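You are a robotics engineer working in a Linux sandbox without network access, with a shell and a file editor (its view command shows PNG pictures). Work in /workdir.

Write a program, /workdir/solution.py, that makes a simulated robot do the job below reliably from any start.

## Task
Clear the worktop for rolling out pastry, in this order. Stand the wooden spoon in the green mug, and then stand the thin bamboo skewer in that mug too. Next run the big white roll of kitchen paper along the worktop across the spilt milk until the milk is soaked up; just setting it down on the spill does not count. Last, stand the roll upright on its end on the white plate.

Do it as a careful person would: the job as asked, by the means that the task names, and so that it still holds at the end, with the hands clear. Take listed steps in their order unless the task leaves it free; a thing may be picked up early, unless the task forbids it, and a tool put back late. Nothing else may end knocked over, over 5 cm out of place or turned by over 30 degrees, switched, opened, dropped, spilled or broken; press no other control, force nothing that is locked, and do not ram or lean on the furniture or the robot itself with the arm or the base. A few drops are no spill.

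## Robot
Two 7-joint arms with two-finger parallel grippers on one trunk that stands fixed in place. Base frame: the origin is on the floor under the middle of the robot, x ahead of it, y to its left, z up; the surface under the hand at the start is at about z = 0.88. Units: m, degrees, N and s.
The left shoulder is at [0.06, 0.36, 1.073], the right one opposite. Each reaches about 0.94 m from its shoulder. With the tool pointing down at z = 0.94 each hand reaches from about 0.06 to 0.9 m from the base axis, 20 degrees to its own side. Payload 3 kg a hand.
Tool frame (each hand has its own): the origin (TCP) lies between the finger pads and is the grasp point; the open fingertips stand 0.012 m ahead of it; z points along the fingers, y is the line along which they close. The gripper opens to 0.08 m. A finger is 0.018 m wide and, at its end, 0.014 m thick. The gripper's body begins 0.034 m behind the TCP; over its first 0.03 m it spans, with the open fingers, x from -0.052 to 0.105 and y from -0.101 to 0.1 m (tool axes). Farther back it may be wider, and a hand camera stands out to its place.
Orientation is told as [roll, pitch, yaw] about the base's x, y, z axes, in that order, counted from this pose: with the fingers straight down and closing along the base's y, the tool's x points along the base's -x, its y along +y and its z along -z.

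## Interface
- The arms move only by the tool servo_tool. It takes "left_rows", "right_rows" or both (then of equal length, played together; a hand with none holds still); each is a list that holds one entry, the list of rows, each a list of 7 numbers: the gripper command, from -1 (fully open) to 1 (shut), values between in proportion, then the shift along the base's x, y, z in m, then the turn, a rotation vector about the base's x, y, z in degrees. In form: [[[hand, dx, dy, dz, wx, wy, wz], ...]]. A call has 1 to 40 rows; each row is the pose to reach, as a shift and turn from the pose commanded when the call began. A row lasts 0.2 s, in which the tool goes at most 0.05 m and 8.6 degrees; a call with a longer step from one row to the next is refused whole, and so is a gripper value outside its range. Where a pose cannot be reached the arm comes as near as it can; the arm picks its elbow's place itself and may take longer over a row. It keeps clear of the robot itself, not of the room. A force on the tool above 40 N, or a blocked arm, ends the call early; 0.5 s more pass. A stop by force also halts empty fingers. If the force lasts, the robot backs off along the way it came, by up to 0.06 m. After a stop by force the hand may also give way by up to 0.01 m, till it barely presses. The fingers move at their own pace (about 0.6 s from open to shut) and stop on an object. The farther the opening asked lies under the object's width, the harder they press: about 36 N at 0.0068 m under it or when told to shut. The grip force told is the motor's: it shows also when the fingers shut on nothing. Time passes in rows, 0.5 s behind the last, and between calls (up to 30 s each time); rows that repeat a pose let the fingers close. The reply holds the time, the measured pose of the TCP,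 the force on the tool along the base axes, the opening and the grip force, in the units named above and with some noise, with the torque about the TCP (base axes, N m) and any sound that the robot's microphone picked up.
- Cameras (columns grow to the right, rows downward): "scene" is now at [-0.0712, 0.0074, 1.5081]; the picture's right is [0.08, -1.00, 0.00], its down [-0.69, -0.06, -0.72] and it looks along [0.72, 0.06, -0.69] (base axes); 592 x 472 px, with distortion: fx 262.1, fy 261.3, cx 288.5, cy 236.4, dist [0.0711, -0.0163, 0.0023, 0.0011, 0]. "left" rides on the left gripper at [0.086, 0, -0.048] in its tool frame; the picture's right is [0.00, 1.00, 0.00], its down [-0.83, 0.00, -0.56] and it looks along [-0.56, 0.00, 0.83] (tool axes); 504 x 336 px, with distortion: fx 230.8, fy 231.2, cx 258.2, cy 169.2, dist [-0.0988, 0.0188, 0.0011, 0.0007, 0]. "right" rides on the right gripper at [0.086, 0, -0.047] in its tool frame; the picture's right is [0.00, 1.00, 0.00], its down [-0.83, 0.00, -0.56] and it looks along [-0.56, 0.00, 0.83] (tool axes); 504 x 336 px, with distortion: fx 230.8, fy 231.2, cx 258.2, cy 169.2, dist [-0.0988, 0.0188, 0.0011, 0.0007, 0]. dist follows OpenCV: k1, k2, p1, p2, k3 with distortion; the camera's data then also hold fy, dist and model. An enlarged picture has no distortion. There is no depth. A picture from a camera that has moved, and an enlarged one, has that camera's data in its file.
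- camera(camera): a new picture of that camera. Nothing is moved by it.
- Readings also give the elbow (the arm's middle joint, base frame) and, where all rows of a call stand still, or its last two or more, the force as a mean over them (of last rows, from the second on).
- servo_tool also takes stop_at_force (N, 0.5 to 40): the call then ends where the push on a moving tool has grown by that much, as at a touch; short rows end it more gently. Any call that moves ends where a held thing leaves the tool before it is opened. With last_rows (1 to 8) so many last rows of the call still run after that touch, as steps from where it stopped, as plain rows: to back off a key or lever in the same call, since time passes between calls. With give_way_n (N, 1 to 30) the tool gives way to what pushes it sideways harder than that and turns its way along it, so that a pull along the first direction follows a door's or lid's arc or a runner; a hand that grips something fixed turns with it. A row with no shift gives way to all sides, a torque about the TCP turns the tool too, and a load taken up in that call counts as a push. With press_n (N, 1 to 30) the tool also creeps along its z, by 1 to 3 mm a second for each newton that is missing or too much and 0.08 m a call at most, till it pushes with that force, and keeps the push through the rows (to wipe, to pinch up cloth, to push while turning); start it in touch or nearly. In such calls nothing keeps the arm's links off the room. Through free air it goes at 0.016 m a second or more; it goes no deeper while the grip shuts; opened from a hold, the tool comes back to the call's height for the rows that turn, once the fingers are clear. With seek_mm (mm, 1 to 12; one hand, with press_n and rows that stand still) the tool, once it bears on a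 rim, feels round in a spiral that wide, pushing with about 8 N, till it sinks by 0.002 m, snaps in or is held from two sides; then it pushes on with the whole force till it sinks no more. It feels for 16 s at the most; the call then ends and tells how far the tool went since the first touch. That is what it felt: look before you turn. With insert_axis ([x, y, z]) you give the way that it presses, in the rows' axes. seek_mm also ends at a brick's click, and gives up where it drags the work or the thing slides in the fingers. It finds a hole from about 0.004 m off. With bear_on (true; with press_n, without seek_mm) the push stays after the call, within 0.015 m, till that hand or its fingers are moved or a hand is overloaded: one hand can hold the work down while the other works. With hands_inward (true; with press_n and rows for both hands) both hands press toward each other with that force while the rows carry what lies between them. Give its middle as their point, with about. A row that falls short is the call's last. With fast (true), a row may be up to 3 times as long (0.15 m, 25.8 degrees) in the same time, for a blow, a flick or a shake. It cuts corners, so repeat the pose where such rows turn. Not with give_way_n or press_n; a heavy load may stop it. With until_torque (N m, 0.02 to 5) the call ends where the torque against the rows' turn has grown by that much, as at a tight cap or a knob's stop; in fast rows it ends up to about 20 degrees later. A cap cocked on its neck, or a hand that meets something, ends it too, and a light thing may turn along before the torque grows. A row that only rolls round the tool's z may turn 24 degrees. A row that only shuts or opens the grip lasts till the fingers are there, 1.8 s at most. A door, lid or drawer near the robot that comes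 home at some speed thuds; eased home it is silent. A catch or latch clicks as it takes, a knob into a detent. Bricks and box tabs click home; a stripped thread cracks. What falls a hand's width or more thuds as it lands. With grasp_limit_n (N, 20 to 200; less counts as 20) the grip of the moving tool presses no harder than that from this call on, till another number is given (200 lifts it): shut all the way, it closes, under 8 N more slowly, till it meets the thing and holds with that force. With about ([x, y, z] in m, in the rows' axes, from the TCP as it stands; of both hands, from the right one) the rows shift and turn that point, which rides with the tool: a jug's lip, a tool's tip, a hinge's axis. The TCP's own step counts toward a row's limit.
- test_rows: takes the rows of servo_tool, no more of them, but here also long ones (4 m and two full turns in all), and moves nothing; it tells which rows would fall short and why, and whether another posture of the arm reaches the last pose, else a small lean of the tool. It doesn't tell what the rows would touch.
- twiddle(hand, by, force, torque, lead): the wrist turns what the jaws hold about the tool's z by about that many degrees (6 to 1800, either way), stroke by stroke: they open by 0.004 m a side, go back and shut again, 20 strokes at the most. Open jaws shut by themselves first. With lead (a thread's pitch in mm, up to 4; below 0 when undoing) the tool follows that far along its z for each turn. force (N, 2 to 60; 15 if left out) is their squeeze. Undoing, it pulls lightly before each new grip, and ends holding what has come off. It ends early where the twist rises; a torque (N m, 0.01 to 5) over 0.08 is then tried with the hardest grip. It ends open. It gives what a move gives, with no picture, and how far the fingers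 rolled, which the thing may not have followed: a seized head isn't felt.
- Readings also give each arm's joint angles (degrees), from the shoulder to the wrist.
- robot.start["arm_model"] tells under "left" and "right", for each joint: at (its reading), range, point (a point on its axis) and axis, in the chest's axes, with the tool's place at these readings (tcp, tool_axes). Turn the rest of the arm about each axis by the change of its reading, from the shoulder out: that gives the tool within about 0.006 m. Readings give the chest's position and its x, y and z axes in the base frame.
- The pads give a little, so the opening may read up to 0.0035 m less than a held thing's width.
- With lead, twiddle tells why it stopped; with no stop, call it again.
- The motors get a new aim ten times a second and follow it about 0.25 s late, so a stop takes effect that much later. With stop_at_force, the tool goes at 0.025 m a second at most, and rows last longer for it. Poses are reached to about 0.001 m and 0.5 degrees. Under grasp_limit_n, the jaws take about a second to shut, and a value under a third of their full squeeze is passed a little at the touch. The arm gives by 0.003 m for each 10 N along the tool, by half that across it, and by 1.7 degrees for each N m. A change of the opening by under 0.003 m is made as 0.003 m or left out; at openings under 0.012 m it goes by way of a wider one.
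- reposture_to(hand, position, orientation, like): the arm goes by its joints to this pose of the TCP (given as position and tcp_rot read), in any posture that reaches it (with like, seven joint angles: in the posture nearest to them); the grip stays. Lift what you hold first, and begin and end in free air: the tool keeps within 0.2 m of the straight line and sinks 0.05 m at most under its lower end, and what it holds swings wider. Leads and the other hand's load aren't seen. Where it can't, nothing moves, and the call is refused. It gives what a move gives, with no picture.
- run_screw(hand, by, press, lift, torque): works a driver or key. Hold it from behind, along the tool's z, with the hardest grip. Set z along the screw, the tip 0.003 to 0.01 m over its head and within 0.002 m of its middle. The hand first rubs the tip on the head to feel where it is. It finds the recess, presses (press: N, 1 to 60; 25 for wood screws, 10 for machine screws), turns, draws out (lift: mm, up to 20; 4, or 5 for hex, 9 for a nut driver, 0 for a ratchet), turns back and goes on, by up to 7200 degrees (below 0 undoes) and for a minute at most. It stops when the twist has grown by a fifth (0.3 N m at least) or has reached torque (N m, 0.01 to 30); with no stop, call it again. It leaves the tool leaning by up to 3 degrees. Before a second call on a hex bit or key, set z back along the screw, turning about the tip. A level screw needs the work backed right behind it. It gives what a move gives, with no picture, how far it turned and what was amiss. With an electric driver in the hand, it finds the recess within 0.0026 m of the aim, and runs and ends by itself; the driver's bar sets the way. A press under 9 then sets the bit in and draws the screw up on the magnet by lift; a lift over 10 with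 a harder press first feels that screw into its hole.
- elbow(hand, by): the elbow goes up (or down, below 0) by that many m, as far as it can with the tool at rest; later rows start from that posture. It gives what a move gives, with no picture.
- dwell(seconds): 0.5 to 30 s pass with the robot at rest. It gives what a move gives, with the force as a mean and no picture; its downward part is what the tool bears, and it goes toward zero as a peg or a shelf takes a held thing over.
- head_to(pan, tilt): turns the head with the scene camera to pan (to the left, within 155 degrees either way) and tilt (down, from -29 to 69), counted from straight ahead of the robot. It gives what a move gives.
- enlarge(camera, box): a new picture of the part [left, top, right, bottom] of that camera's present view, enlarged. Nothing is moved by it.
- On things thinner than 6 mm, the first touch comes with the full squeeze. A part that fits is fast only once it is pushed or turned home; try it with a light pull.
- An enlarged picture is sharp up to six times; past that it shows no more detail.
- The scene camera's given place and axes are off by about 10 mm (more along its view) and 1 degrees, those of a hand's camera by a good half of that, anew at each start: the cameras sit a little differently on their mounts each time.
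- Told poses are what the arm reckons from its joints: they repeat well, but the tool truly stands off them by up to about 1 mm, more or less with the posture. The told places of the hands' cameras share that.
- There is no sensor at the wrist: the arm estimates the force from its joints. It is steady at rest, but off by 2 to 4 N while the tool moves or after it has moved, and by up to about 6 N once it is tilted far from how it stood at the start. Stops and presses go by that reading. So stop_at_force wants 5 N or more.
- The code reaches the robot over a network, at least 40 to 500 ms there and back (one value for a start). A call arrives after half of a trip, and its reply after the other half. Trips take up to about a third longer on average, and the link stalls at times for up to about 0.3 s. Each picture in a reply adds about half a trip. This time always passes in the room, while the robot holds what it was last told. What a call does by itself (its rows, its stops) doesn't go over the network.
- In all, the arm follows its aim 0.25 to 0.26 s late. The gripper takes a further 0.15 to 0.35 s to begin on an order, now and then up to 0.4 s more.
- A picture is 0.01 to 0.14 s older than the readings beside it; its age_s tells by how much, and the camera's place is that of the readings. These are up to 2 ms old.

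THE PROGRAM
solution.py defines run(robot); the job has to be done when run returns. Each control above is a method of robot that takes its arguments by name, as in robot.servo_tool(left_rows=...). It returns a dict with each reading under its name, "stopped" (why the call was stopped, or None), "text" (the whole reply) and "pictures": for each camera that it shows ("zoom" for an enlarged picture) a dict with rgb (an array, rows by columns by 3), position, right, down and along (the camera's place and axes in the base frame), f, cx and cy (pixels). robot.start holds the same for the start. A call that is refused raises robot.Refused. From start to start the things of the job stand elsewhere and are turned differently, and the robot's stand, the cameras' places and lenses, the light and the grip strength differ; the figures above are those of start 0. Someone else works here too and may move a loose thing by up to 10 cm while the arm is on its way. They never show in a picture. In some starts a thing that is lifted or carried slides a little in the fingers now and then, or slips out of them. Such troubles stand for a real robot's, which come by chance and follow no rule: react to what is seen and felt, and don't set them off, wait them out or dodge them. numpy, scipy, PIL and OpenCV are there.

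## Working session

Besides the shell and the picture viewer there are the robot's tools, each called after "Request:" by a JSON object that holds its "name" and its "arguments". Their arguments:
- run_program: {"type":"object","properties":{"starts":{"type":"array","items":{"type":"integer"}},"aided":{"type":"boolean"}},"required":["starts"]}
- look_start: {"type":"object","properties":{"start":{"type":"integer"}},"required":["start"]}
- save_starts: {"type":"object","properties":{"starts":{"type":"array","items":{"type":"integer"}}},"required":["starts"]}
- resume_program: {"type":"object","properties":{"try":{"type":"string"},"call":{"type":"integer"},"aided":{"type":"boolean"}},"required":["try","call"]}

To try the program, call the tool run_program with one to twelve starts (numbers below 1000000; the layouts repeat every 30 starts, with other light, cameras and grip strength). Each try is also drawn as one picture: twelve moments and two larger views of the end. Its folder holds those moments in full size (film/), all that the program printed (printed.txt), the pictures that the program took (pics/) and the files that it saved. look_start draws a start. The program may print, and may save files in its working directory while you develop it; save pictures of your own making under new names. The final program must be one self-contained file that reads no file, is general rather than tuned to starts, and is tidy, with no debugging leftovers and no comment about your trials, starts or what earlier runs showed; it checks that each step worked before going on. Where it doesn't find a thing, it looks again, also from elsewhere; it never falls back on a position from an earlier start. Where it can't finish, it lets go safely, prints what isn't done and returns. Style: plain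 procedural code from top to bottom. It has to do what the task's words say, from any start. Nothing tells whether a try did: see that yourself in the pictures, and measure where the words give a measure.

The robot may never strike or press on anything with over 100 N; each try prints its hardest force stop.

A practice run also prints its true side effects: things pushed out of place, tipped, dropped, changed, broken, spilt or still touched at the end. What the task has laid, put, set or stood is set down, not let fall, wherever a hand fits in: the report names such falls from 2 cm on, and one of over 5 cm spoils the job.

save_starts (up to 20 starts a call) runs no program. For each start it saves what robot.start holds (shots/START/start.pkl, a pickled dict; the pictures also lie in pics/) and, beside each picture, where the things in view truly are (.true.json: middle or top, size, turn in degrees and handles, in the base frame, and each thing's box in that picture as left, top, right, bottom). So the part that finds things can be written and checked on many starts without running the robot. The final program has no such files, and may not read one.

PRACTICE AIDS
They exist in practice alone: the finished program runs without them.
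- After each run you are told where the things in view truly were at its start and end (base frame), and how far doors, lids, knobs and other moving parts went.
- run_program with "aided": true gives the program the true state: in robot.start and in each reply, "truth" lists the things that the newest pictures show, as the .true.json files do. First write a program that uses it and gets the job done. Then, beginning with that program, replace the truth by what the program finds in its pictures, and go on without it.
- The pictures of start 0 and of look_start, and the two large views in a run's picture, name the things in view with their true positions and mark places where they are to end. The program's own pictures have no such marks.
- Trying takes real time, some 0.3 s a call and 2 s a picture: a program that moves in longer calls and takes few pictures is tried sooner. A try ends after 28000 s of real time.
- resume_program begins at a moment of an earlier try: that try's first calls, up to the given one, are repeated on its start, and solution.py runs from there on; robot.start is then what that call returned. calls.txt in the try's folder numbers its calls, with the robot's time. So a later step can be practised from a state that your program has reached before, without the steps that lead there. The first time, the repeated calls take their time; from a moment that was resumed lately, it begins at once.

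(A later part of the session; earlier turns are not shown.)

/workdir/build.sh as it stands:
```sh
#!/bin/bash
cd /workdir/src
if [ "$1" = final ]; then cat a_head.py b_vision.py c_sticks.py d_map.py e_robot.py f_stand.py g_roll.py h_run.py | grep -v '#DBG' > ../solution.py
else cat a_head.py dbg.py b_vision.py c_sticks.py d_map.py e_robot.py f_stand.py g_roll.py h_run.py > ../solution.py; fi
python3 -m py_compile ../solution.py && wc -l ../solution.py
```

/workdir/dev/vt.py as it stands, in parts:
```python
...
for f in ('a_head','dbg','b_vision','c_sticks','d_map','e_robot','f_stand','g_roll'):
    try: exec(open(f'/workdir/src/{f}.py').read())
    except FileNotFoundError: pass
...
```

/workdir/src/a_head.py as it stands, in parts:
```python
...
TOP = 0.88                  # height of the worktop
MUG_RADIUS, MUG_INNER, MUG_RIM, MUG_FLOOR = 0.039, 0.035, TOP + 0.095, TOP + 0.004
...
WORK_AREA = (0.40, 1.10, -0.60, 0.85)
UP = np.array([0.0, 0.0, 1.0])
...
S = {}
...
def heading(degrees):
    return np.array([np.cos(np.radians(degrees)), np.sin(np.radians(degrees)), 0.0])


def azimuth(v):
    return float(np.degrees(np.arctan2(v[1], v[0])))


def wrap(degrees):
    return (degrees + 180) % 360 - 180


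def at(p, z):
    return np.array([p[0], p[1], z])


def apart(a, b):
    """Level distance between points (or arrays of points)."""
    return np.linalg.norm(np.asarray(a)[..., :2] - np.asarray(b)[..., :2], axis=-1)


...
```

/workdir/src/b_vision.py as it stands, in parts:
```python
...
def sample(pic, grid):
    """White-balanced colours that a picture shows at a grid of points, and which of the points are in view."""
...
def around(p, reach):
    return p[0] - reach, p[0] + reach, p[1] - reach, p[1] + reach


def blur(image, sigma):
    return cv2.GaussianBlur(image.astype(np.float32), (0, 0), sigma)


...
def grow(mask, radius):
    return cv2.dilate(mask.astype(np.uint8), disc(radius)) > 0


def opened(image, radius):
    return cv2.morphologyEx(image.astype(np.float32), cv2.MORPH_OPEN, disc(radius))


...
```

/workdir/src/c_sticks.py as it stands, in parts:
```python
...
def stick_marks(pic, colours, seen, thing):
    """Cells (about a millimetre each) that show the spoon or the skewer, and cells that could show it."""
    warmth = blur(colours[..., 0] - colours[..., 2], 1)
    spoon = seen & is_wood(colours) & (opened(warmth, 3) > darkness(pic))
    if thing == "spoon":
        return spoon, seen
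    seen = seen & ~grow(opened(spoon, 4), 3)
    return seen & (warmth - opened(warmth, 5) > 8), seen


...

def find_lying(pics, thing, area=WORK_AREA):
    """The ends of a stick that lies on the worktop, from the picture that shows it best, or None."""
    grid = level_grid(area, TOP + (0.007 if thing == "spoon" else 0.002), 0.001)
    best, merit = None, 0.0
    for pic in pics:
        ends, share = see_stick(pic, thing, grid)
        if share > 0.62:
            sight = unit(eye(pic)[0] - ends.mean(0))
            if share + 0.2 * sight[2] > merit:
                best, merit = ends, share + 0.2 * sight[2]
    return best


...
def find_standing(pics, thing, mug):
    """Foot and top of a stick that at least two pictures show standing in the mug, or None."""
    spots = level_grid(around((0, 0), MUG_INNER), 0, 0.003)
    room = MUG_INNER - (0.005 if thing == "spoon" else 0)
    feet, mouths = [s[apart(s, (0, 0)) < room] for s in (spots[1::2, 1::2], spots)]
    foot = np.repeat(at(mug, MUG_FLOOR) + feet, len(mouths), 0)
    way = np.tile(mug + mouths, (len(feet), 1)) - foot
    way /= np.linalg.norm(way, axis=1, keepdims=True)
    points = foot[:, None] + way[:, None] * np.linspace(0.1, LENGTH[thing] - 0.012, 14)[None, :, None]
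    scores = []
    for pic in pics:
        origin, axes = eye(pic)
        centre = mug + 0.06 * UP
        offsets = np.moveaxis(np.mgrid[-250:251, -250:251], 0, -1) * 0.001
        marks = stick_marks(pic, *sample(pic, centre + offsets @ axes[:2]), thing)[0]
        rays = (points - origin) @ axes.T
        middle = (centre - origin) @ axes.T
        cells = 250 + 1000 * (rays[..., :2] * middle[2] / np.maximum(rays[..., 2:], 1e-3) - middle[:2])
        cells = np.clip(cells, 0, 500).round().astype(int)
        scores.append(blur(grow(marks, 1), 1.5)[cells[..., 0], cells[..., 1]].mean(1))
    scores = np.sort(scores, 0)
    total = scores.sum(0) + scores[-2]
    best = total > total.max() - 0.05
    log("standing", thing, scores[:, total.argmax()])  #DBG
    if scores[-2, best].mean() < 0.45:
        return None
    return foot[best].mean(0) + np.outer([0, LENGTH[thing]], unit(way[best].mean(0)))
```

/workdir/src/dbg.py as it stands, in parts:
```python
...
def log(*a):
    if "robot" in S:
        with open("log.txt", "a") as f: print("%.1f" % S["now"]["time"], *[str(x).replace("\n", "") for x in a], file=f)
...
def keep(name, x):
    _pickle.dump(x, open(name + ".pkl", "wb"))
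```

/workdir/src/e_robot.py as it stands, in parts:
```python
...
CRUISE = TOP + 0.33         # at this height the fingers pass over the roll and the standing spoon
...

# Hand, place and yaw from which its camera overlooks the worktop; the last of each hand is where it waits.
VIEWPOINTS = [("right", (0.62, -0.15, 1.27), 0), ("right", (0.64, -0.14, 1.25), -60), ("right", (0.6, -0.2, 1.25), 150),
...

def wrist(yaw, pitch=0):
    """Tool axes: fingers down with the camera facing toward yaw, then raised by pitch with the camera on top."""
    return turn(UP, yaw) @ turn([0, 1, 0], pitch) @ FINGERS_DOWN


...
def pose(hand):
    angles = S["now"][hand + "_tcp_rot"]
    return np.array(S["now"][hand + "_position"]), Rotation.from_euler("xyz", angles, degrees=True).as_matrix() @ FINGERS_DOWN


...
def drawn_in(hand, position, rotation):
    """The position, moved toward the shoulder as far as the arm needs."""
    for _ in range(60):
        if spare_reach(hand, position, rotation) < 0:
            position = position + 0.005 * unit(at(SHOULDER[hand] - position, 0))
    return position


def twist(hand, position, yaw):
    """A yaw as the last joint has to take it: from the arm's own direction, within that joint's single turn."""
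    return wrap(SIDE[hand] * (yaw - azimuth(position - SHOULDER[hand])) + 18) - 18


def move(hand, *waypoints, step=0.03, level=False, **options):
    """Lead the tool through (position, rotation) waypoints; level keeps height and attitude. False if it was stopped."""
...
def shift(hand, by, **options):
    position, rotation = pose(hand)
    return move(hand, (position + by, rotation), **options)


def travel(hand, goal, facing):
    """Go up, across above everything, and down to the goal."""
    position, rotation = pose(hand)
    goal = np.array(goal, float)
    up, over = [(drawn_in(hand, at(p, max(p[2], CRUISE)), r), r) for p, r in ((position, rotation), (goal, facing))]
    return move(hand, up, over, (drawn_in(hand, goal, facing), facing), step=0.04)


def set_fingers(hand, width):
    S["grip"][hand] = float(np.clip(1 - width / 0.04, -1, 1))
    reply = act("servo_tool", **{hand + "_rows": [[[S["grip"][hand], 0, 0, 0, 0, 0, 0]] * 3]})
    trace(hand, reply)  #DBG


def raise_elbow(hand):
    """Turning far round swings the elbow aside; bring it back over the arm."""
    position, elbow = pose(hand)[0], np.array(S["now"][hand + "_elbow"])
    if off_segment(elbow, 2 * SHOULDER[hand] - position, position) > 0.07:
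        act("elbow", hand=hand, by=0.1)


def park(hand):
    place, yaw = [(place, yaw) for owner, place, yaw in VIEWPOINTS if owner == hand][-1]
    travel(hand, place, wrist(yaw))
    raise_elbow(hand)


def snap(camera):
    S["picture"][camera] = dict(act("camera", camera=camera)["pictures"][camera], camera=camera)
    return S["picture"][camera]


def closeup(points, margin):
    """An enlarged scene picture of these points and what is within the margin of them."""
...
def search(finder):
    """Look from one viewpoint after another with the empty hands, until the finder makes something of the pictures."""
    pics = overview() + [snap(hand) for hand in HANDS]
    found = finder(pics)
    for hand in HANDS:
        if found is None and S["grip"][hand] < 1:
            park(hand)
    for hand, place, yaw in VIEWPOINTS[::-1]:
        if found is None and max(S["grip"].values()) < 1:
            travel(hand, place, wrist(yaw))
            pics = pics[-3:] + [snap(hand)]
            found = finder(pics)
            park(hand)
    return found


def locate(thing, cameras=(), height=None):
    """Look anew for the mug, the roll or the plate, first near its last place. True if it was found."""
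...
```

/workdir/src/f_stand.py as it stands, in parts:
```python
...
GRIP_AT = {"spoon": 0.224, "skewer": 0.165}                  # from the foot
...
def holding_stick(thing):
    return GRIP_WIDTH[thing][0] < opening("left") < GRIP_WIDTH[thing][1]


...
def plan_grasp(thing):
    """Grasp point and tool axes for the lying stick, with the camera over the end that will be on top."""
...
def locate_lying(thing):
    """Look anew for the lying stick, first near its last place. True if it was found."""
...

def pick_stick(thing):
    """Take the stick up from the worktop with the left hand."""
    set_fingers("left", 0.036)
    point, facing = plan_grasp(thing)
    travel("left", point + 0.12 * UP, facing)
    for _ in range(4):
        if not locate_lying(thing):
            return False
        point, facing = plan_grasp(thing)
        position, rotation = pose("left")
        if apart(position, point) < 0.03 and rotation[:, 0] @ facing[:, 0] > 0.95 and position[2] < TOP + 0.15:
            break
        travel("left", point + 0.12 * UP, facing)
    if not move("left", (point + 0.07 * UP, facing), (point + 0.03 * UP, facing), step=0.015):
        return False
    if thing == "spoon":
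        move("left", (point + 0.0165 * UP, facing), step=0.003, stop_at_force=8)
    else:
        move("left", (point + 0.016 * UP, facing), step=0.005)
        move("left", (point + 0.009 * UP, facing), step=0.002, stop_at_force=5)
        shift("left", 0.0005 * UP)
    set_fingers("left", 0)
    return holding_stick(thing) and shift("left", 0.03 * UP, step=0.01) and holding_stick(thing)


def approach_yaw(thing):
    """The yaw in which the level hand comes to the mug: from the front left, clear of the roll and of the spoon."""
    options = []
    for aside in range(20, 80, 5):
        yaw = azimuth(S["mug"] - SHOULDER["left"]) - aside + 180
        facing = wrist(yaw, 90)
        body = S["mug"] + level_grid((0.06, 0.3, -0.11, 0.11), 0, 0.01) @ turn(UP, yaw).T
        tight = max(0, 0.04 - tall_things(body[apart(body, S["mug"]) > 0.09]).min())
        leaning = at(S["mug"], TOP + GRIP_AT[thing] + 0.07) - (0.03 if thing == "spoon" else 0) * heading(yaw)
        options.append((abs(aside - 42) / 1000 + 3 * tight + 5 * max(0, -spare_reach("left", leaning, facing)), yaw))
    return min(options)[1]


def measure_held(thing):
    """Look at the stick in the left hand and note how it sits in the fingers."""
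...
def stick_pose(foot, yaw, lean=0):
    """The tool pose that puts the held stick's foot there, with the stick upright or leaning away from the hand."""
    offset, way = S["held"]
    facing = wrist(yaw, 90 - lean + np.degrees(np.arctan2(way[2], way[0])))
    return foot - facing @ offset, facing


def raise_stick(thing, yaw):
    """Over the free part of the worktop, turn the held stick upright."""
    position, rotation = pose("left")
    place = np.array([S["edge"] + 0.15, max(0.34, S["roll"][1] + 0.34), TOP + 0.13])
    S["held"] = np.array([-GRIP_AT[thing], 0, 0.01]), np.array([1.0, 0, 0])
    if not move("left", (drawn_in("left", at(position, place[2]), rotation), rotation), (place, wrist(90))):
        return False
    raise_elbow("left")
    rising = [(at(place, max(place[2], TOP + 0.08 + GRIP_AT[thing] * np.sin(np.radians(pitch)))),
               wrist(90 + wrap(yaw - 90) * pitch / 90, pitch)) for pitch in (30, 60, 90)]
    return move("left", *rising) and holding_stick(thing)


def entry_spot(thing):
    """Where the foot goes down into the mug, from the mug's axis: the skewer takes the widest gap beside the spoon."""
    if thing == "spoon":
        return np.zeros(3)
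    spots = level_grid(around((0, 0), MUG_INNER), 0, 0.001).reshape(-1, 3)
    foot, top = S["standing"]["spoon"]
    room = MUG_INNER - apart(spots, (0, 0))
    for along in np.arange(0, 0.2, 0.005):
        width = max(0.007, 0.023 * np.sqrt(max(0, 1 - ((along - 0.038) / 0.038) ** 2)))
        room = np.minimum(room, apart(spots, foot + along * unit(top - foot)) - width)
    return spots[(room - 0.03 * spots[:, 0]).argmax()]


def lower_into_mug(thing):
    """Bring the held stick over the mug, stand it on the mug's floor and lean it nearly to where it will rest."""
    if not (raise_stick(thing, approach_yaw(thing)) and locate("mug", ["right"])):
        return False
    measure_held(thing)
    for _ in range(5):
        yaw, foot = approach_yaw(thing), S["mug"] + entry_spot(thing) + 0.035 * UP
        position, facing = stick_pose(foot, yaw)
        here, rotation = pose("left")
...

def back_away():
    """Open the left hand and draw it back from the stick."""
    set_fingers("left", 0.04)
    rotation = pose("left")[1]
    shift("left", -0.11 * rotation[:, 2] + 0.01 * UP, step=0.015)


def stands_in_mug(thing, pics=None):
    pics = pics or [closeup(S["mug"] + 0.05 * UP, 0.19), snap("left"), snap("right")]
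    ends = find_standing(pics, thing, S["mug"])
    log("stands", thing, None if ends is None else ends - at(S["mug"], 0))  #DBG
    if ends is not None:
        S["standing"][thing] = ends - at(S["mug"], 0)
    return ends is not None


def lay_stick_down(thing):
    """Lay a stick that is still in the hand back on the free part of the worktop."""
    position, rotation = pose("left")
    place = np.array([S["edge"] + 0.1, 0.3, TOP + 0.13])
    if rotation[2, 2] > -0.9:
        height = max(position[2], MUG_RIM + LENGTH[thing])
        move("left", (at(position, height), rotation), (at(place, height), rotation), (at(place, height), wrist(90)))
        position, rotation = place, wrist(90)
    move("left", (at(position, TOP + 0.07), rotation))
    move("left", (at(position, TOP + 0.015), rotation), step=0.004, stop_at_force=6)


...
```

View /tmp/m.png

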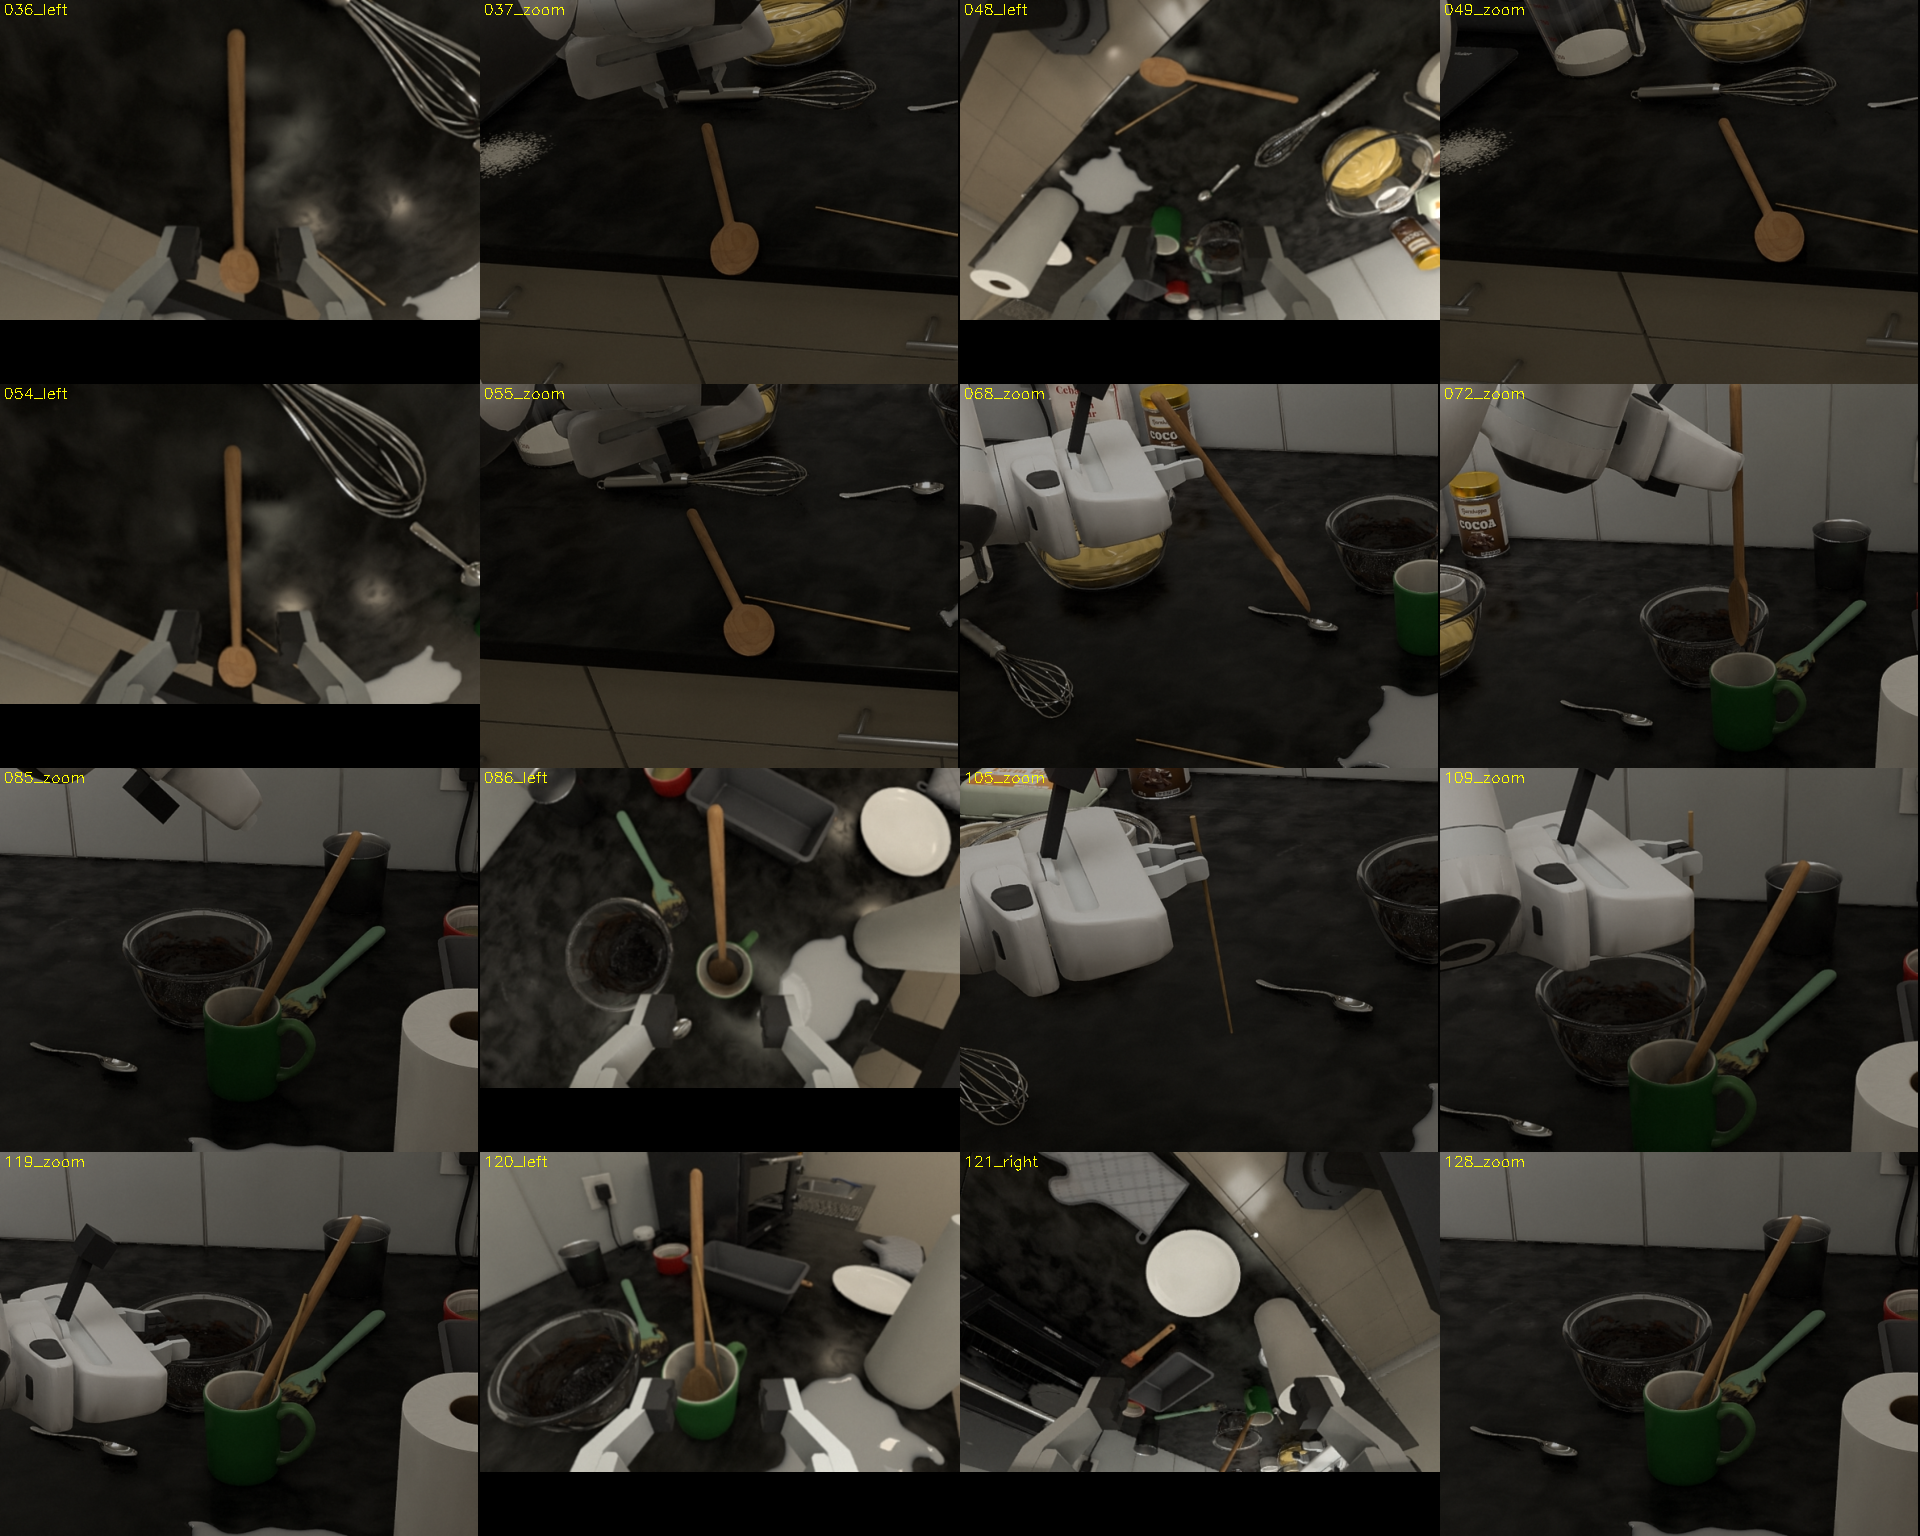

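```bash
cd /workdir; python3 - <<'E'
def sub(f,a,b,c=1):
    p='/workdir/src/'+f+'.py'; s=open(p).read(); assert s.count(a)>=1,(f,a); open(p,'w').write(s.replace(a,b))
def block(f,a,b,new):
    p='/workdir/src/'+f+'.py'; s=open(p).read(); i=s.index(a); j=s.index(b,i) if b else len(s); open(p,'w').write(s[:i]+new+s[j:])
sub('c_sticks','seen = seen & ~grow(opened(spoon, 4), 3)','seen = seen & ~grow(opened(spoon, 4), 2)')
sub('c_sticks','''        marks = stick_marks(pic, *sample(pic, centre + offsets @ axes[:2]), thing)[0]
''','''        marks, seen = stick_marks(pic, *sample(pic, centre + offsets @ axes[:2]), thing)
        evidence = blur(np.where(grow(marks, 1), 1.0, -0.5 * seen), 1.2)
''')
sub('c_sticks','''        scores.append(blur(grow(marks, 1), 1.5)[cells[..., 0], cells[..., 1]].mean(1))''','''        scores.append(evidence[cells[..., 0], cells[..., 1]].mean(1))''')
sub('c_sticks','''    if scores[-2, best].mean() < 0.45:''','''    if scores[-2, best].mean() < (0.5 if thing == "spoon" else 0.15):''')
sub('c_sticks','def find_lying(pics, thing, area=WORK_AREA):','def find_lying(pics, thing, area=WORK_AREA, least=0.62):')
sub('c_sticks','if share > 0.62:','if share > least:')
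block('e_robot','# Hand, place and yaw','def wrist','''# Hand, place, yaw and pitch from which its camera overlooks the worktop; the last of each hand is where it waits.
VIEWPOINTS = [("right", (0.62, -0.15, 1.27), 0, 0), ("right", (0.64, -0.14, 1.25), -60, 0),
              ("right", (0.6, -0.2, 1.25), 150, 0), ("right", (0.64, -0.2, 1.25), 70, 0),
              ("right", (0.66, -0.36, 1.27), 60, -15),
              ("left", (0.62, 0.25, 1.22), 0, 0), ("left", (0.66, 0.25, 1.21), 90, 0),
              ("left", (0.68, 0.25, 1.21), -90, 0), ("left", (0.66, 0.3, 1.21), -150, 0),
              ("left", (0.6, 0.42, 1.24), -60, -10)]


''')
block('e_robot','def travel','def set_fingers','''def travel(hand, goal, facing):
    """Go up, point the fingers down, go across above everything, and down to the goal."""
    position, rotation = pose(hand)
    goal = np.array(goal, float)
    corners = [(position, rotation), (position, wrist(azimuth(rotation[:, 1]) - 90)), (goal, facing)]
    high = [(drawn_in(hand, at(p, max(p[2], CRUISE)), r), r) for p, r in corners]
    return move(hand, *high, (drawn_in(hand, goal, facing), facing), step=0.04)


''')
block('e_robot','def park','def snap','''def park(hand):
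    place, *angles = [view[1:] for view in VIEWPOINTS if view[0] == hand][-1]
    if np.linalg.norm(pose(hand)[0] - place) > 0.01:
        travel(hand, place, wrist(*angles))
        raise_elbow(hand)


''')
sub('e_robot','for hand, place, yaw in VIEWPOINTS','for hand, place, *angles in VIEWPOINTS')
sub('e_robot','travel(hand, place, wrist(yaw))','travel(hand, place, wrist(*angles))')
block('f_stand','def pick_stick','def approach_yaw','''def pick_stick(thing):
    """Take the stick up from the worktop with the left hand, looking again from above it and just before gripping."""
    set_fingers("left", 0.036)
    point, facing = plan_grasp(thing)
    travel("left", point + 0.12 * UP, facing)
    for _ in range(6):
        if not locate_lying(thing):
            return False
        point, facing = plan_grasp(thing)
        position, rotation = pose("left")
        if apart(position, point) > 0.03 or rotation[:, 0] @ facing[:, 0] < 0.95 or position[2] > TOP + 0.15:
            travel("left", point + 0.12 * UP, facing)
            continue
        move("left", (point + 0.08 * UP, facing), (point + 0.035 * UP, facing), step=0.012)
        ends = find_lying([snap("left")], thing, around(point, 0.26), 0.45)
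        log("low look", ends)  #DBG
        if ends is not None and min(apart(ends, S[thing]).max(), apart(ends[::-1], S[thing]).max()) < 0.014:
            break
        move("left", (point + 0.12 * UP, facing), step=0.015)
    else:
        return False
    if thing == "spoon":
        move("left", (point + 0.0165 * UP, facing), step=0.003, stop_at_force=8)
    else:
        move("left", (point + 0.016 * UP, facing), step=0.004, stop_at_force=8)
        move("left", (point + 0.009 * UP, facing), step=0.002, stop_at_force=5)
    set_fingers("left", 0)
    return holding_stick(thing) and shift("left", 0.03 * UP, step=0.01) and holding_stick(thing)


''')
block('f_stand','def raise_stick','def entry_spot','''def raise_stick(thing, yaw):
    """Bring the held stick over the free front strip of the worktop, turn it about its middle and raise it upright."""
    position, rotation = pose("left")
    S["held"] = np.array([-GRIP_AT[thing], 0, 0.01]), np.array([1.0, 0, 0])
    middle = np.array([S["edge"] + 0.115, np.clip(position[1], 0.42, 0.48), TOP + 0.13])
    first = azimuth(rotation[:, 1]) - 90
    swing = twist("left", middle, 90) - twist("left", position, first)
    turning = [(middle - 0.45 * GRIP_AT[thing] * heading(angle), wrist(angle))
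               for angle in first + np.linspace(0, swing, int(abs(swing) / 20) + 2)]
    place = at(middle - 0.45 * GRIP_AT[thing] * heading(90), middle[2])
    if not move("left", (drawn_in("left", at(position, middle[2]), rotation), rotation), *turning, (place, wrist(90))):
        return False
    raise_elbow("left")
    rising = [(at(place, max(place[2], TOP + 0.09 + GRIP_AT[thing] * np.sin(np.radians(pitch)))),
               wrist(90 + wrap(yaw - 90) * pitch / 90, pitch)) for pitch in (30, 60, 90)]
    return move("left", *rising) and holding_stick(thing)


''')
block('f_stand','def lower_into_mug','def back_away','''def held_foot():
    position, rotation = pose("left")
    return position + rotation @ S["held"][0]


def bring_over_mug(thing):
    """Hold the stick upright with its foot just over the mug's mouth, and see that it is there."""
    for _ in range(5):
        position, facing = stick_pose(S["mug"] + entry_spot(thing) + 0.035 * UP, approach_yaw(thing))
        here, rotation = pose("left")
        if not move("left", (at(here, max(here[2], position[2])), rotation), (position, facing), step=0.02):
            return False
        if not (holding_stick(thing) and locate("mug", ["right"]) and measure_held(thing)):
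            return False
        if np.linalg.norm(held_foot() - (S["mug"] + entry_spot(thing) + 0.035 * UP)) < 0.012:
            return True
    return False


def lower_into_mug(thing):
    """Stand the held stick on the mug's floor and lean it toward where it will rest. False if it is not there."""
    if not (raise_stick(thing, approach_yaw(thing)) and locate("mug", ["right"])):
        return False
    measure_held(thing)
    for _ in range(3):
        if not bring_over_mug(thing):
            return False
        mug, spot, yaw = S["mug"], S["mug"] + entry_spot(thing), approach_yaw(thing)
        move("left", stick_pose(spot + 0.02 * UP, yaw), step=0.008)
        entered = move("left", stick_pose(spot - 0.03 * UP, yaw), step=0.005, stop_at_force=7)
        if entered and locate("mug", ["right"]) and apart(S["mug"], mug) < 0.008:
            if thing == "spoon":
                foot = at(spot + 0.02 * heading(yaw), MUG_FLOOR)
                if move("left", stick_pose(spot - 0.06 * UP, yaw), stick_pose(foot + 0.008 * UP, yaw, 24), step=0.005, stop_at_force=9):
                    move("left", stick_pose(foot - 0.004 * UP, yaw, 24), step=0.002, stop_at_force=5)
            else:
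                foot = at(spot, MUG_FLOOR + 0.003)
                move("left", stick_pose(foot, yaw), stick_pose(foot, yaw, 7), step=0.005, stop_at_force=9)
            log("foot", held_foot() - at(S["mug"], MUG_FLOOR))  #DBG
            if holding_stick(thing) and held_foot()[2] < MUG_FLOOR + 0.018:
                return True
        if not holding_stick(thing):
            return False
        move("left", stick_pose(spot - 0.05 * UP, yaw), stick_pose(spot + 0.04 * UP, yaw), step=0.008)
        measure_held(thing)
    return False


''')
block('f_stand','def stands_in_mug','def lay_stick_down','''def stands_in_mug(thing):
    """Look whether the stick stands in the mug, and note how (from the mug's axis)."""
    pics = [closeup(S["mug"] + 0.05 * UP, 0.19), snap("left"), snap("right")]
    keep("stand_%s_%d" % (thing, S["now"]["time"]), (pics, S["mug"], S["mount"], S["tint"]))  #DBG
    ends = find_standing(pics, thing, S["mug"])
    log("stands", thing, None if ends is None else ends - at(S["mug"], 0))  #DBG
    if ends is not None:
        S["standing"][thing] = ends - at(S["mug"], 0)
    return ends is not None


''')
sub('f_stand','''        if not locate_lying(thing):
            return False
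    return False
''','''        if not locate_lying(thing):
            return placed and thing == "skewer"     # let go on the mug's floor and lying nowhere: the spoon hides it
    return False
''')
E
./build.sh
```

```text
1149 ../solution.py
```

Request:
{"name": "run_program", "arguments": {"starts": [0,31,37,58]}}

```text
start 0: the program ran to its end; ended at 263 s after 164 calls; force stops 0; side effects: none; picture: runs/011_start0/film.png
truly, at the start (base frame, m): wooden spoon middle [0.739, 0.461, 0.888], turned 98.0 degrees; mug middle [0.835, 0.082, 0.927], turned 179.0 degrees; bamboo skewer middle [0.604, 0.513, 0.882], turned -86.0 degrees; kitchen roll middle [0.632, -0.077, 0.995], turned -128.0 degrees; side plate middle [0.69, -0.3, 0.89], turned -90.0 degrees
truly, at the end (base frame, m): wooden spoon middle [0.876, 0.036, 1.012], turned 117.0 degrees; mug middle [0.835, 0.082, 0.927], turned 179.0 degrees; bamboo skewer middle [0.853, 0.049, 0.975], turned -52.0 degrees; kitchen roll middle [0.69, -0.3, 1.001], turned -127.0 degrees; side plate middle [0.69, -0.3, 0.89], turned -90.0 degrees; oven glove middle [0.657, -0.569, 0.894], turned -86.0 degrees; whisk middle [0.835, 0.56, 0.907], turned -87.0 degrees
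truly, parts that move: baking cupboard drawer slides from 0 (shut) to 475 (open) mm: 0 at the start, 0 to 0 on the way, 0 at the end; oven door turns from 0 (shut) to 88 (open) degrees: -0 at the start, -0 to -0 on the way, -0 at the end
Not done: keep the skewer standing in the mug

start 31: the program ran to its end; ended at 275 s after 173 calls; force stops 0; side effects: none; picture: runs/011_start31/film.png
truly, at the start (base frame, m): wooden spoon middle [0.601, 0.543, 0.888], turned -145.0 degrees; mug middle [0.801, 0.113, 0.927], turned -98.0 degrees; bamboo skewer middle [0.572, 0.326, 0.882], turned 80.0 degrees; kitchen roll middle [0.578, -0.075, 0.995], turned -151.0 degrees; side plate middle [0.64, -0.3, 0.89], turned -90.0 degrees; loaf tin middle [0.905, -0.145, 0.915], turned 2.0 degrees; pastry brush middle [0.88, -0.245, 0.886], turned -2.0 degrees
truly, at the end (base frame, m): wooden spoon middle [0.833, 0.089, 1.012], turned 123.0 degrees; mug middle [0.801, 0.113, 0.927], turned -98.0 degrees; bamboo skewer middle [0.809, 0.099, 0.974], turned 130.0 degrees; kitchen roll middle [0.641, -0.3, 1.001], turned -150.0 degrees; side plate middle [0.64, -0.3, 0.89], turned -90.0 degrees; whisk middle [0.785, 0.56, 0.907], turned -87.0 degrees; teaspoon middle [0.8, 0.31, 0.887], turned -82.0 degrees; oven door middle [0.997, -0.462, 1.023], turned to -0.0 degrees (shut 0.0, open 88.0); oven glove middle [0.606, -0.569, 0.894], turned -86.0 degrees
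truly, parts that move: oven door turns from 0 (shut) to 88 (open) degrees: -0 at the start, -0 to -0 on the way, -0 at the end; top tool cabinet drawer slides from 0 (shut) to 475 (open) mm: 0 at the start, 0 to 0 on the way, 0 at the end; baking cupboard drawer slides from 0 (shut) to 475 (open) mm: 0 at the start, 0 to 0 on the way, 0 at the end; second tool cabinet drawer slides from 0 (shut) to 475 (open) mm: 0 at the start, 0 to 0 on the way, 0 at the end
The job is done.

start 37: the program ran to its end; ended at 238 s after 229 calls; force stops 0; side effects: none; picture: runs/011_start37/film.png
truly, at the start (base frame, m): wooden spoon middle [0.693, 0.414, 0.888], turned -88.0 degrees; mug middle [0.978, 0.366, 0.927], turned -41.0 degrees; bamboo skewer middle [0.587, 0.25, 0.882], turned -97.0 degrees; kitchen roll middle [0.679, -0.105, 0.995], turned -169.0 degrees; side plate middle [0.69, -0.3, 0.89], turned -90.0 degrees
truly, at the end (base frame, m): wooden spoon middle [1.006, 0.348, 1.012], turned 148.0 degrees; mug middle [0.978, 0.366, 0.927], turned -41.0 degrees; bamboo skewer middle [0.903, 0.099, 0.882], turned -55.0 degrees; kitchen roll middle [0.679, -0.105, 0.995], turned -169.0 degrees; side plate middle [0.69, -0.3, 0.89], turned -90.0 degrees; oven glove middle [0.656, -0.569, 0.894], turned -86.0 degrees; whisk middle [0.835, 0.56, 0.907], turned -87.0 degrees
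truly, parts that move: baking cupboard drawer slides from 0 (shut) to 475 (open) mm: 0 at the start, 0 to 0 on the way, 0 at the end; top tool cabinet drawer slides from 0 (shut) to 475 (open) mm: 0 at the start, 0 to 0 on the way, 0 at the end
Not done: stand the skewer in the mug; soak up the milk; stand the roll on the plate

start 58: the program ran to its end; ended at 297 s after 198 calls; force stops 0; side effects: none; picture: runs/011_start58/film.png
truly, at the start (base frame, m): wooden spoon middle [0.737, 0.481, 0.888], turned -95.0 degrees; mug middle [0.818, 0.11, 0.927], turned -13.0 degrees; bamboo skewer middle [0.644, 0.38, 0.882], turned -123.0 degrees; kitchen roll middle [0.653, -0.216, 0.995], turned 14.0 degrees; side plate middle [0.886, -0.394, 0.89], turned 95.0 degrees
truly, at the end (base frame, m): wooden spoon middle [0.828, 0.069, 1.012], turned 121.0 degrees; mug middle [0.819, 0.11, 0.927], turned -13.0 degrees; bamboo skewer middle [0.827, 0.09, 0.98], turned -89.0 degrees; kitchen roll middle [0.887, -0.394, 1.001], turned 14.0 degrees; side plate middle [0.886, -0.394, 0.89], turned 95.0 degrees; oven glove middle [0.656, -0.569, 0.894], turned -86.0 degrees; whisk middle [0.835, 0.56, 0.907], turned -87.0 degrees
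truly, parts that move: top tool cabinet drawer slides from 0 (shut) to 475 (open) mm: 0 at the start, 0 to 0 on the way, 0 at the end; baking cupboard drawer slides from 0 (shut) to 475 (open) mm: 0 at the start, 0 to 0 on the way, 0 at the end; second tool cabinet drawer slides from 0 (shut) to 475 (open) mm: 0 at the start, 0 to 0 on the way, 0 at the end; oven door turns from 0 (shut) to 88 (open) degrees: -0 at the start, -0 to -0 on the way, -0 at the end; oven temperature dial turns from 0 (shut) to 270 (open) degrees: 0 at the start, 0 to 0 on the way, 0 at the end; oven timer dial turns from 0 (shut) to 270 (open) degrees: 0 at the start, 0 to 0 on the way, 0 at the end
The job is done.
```

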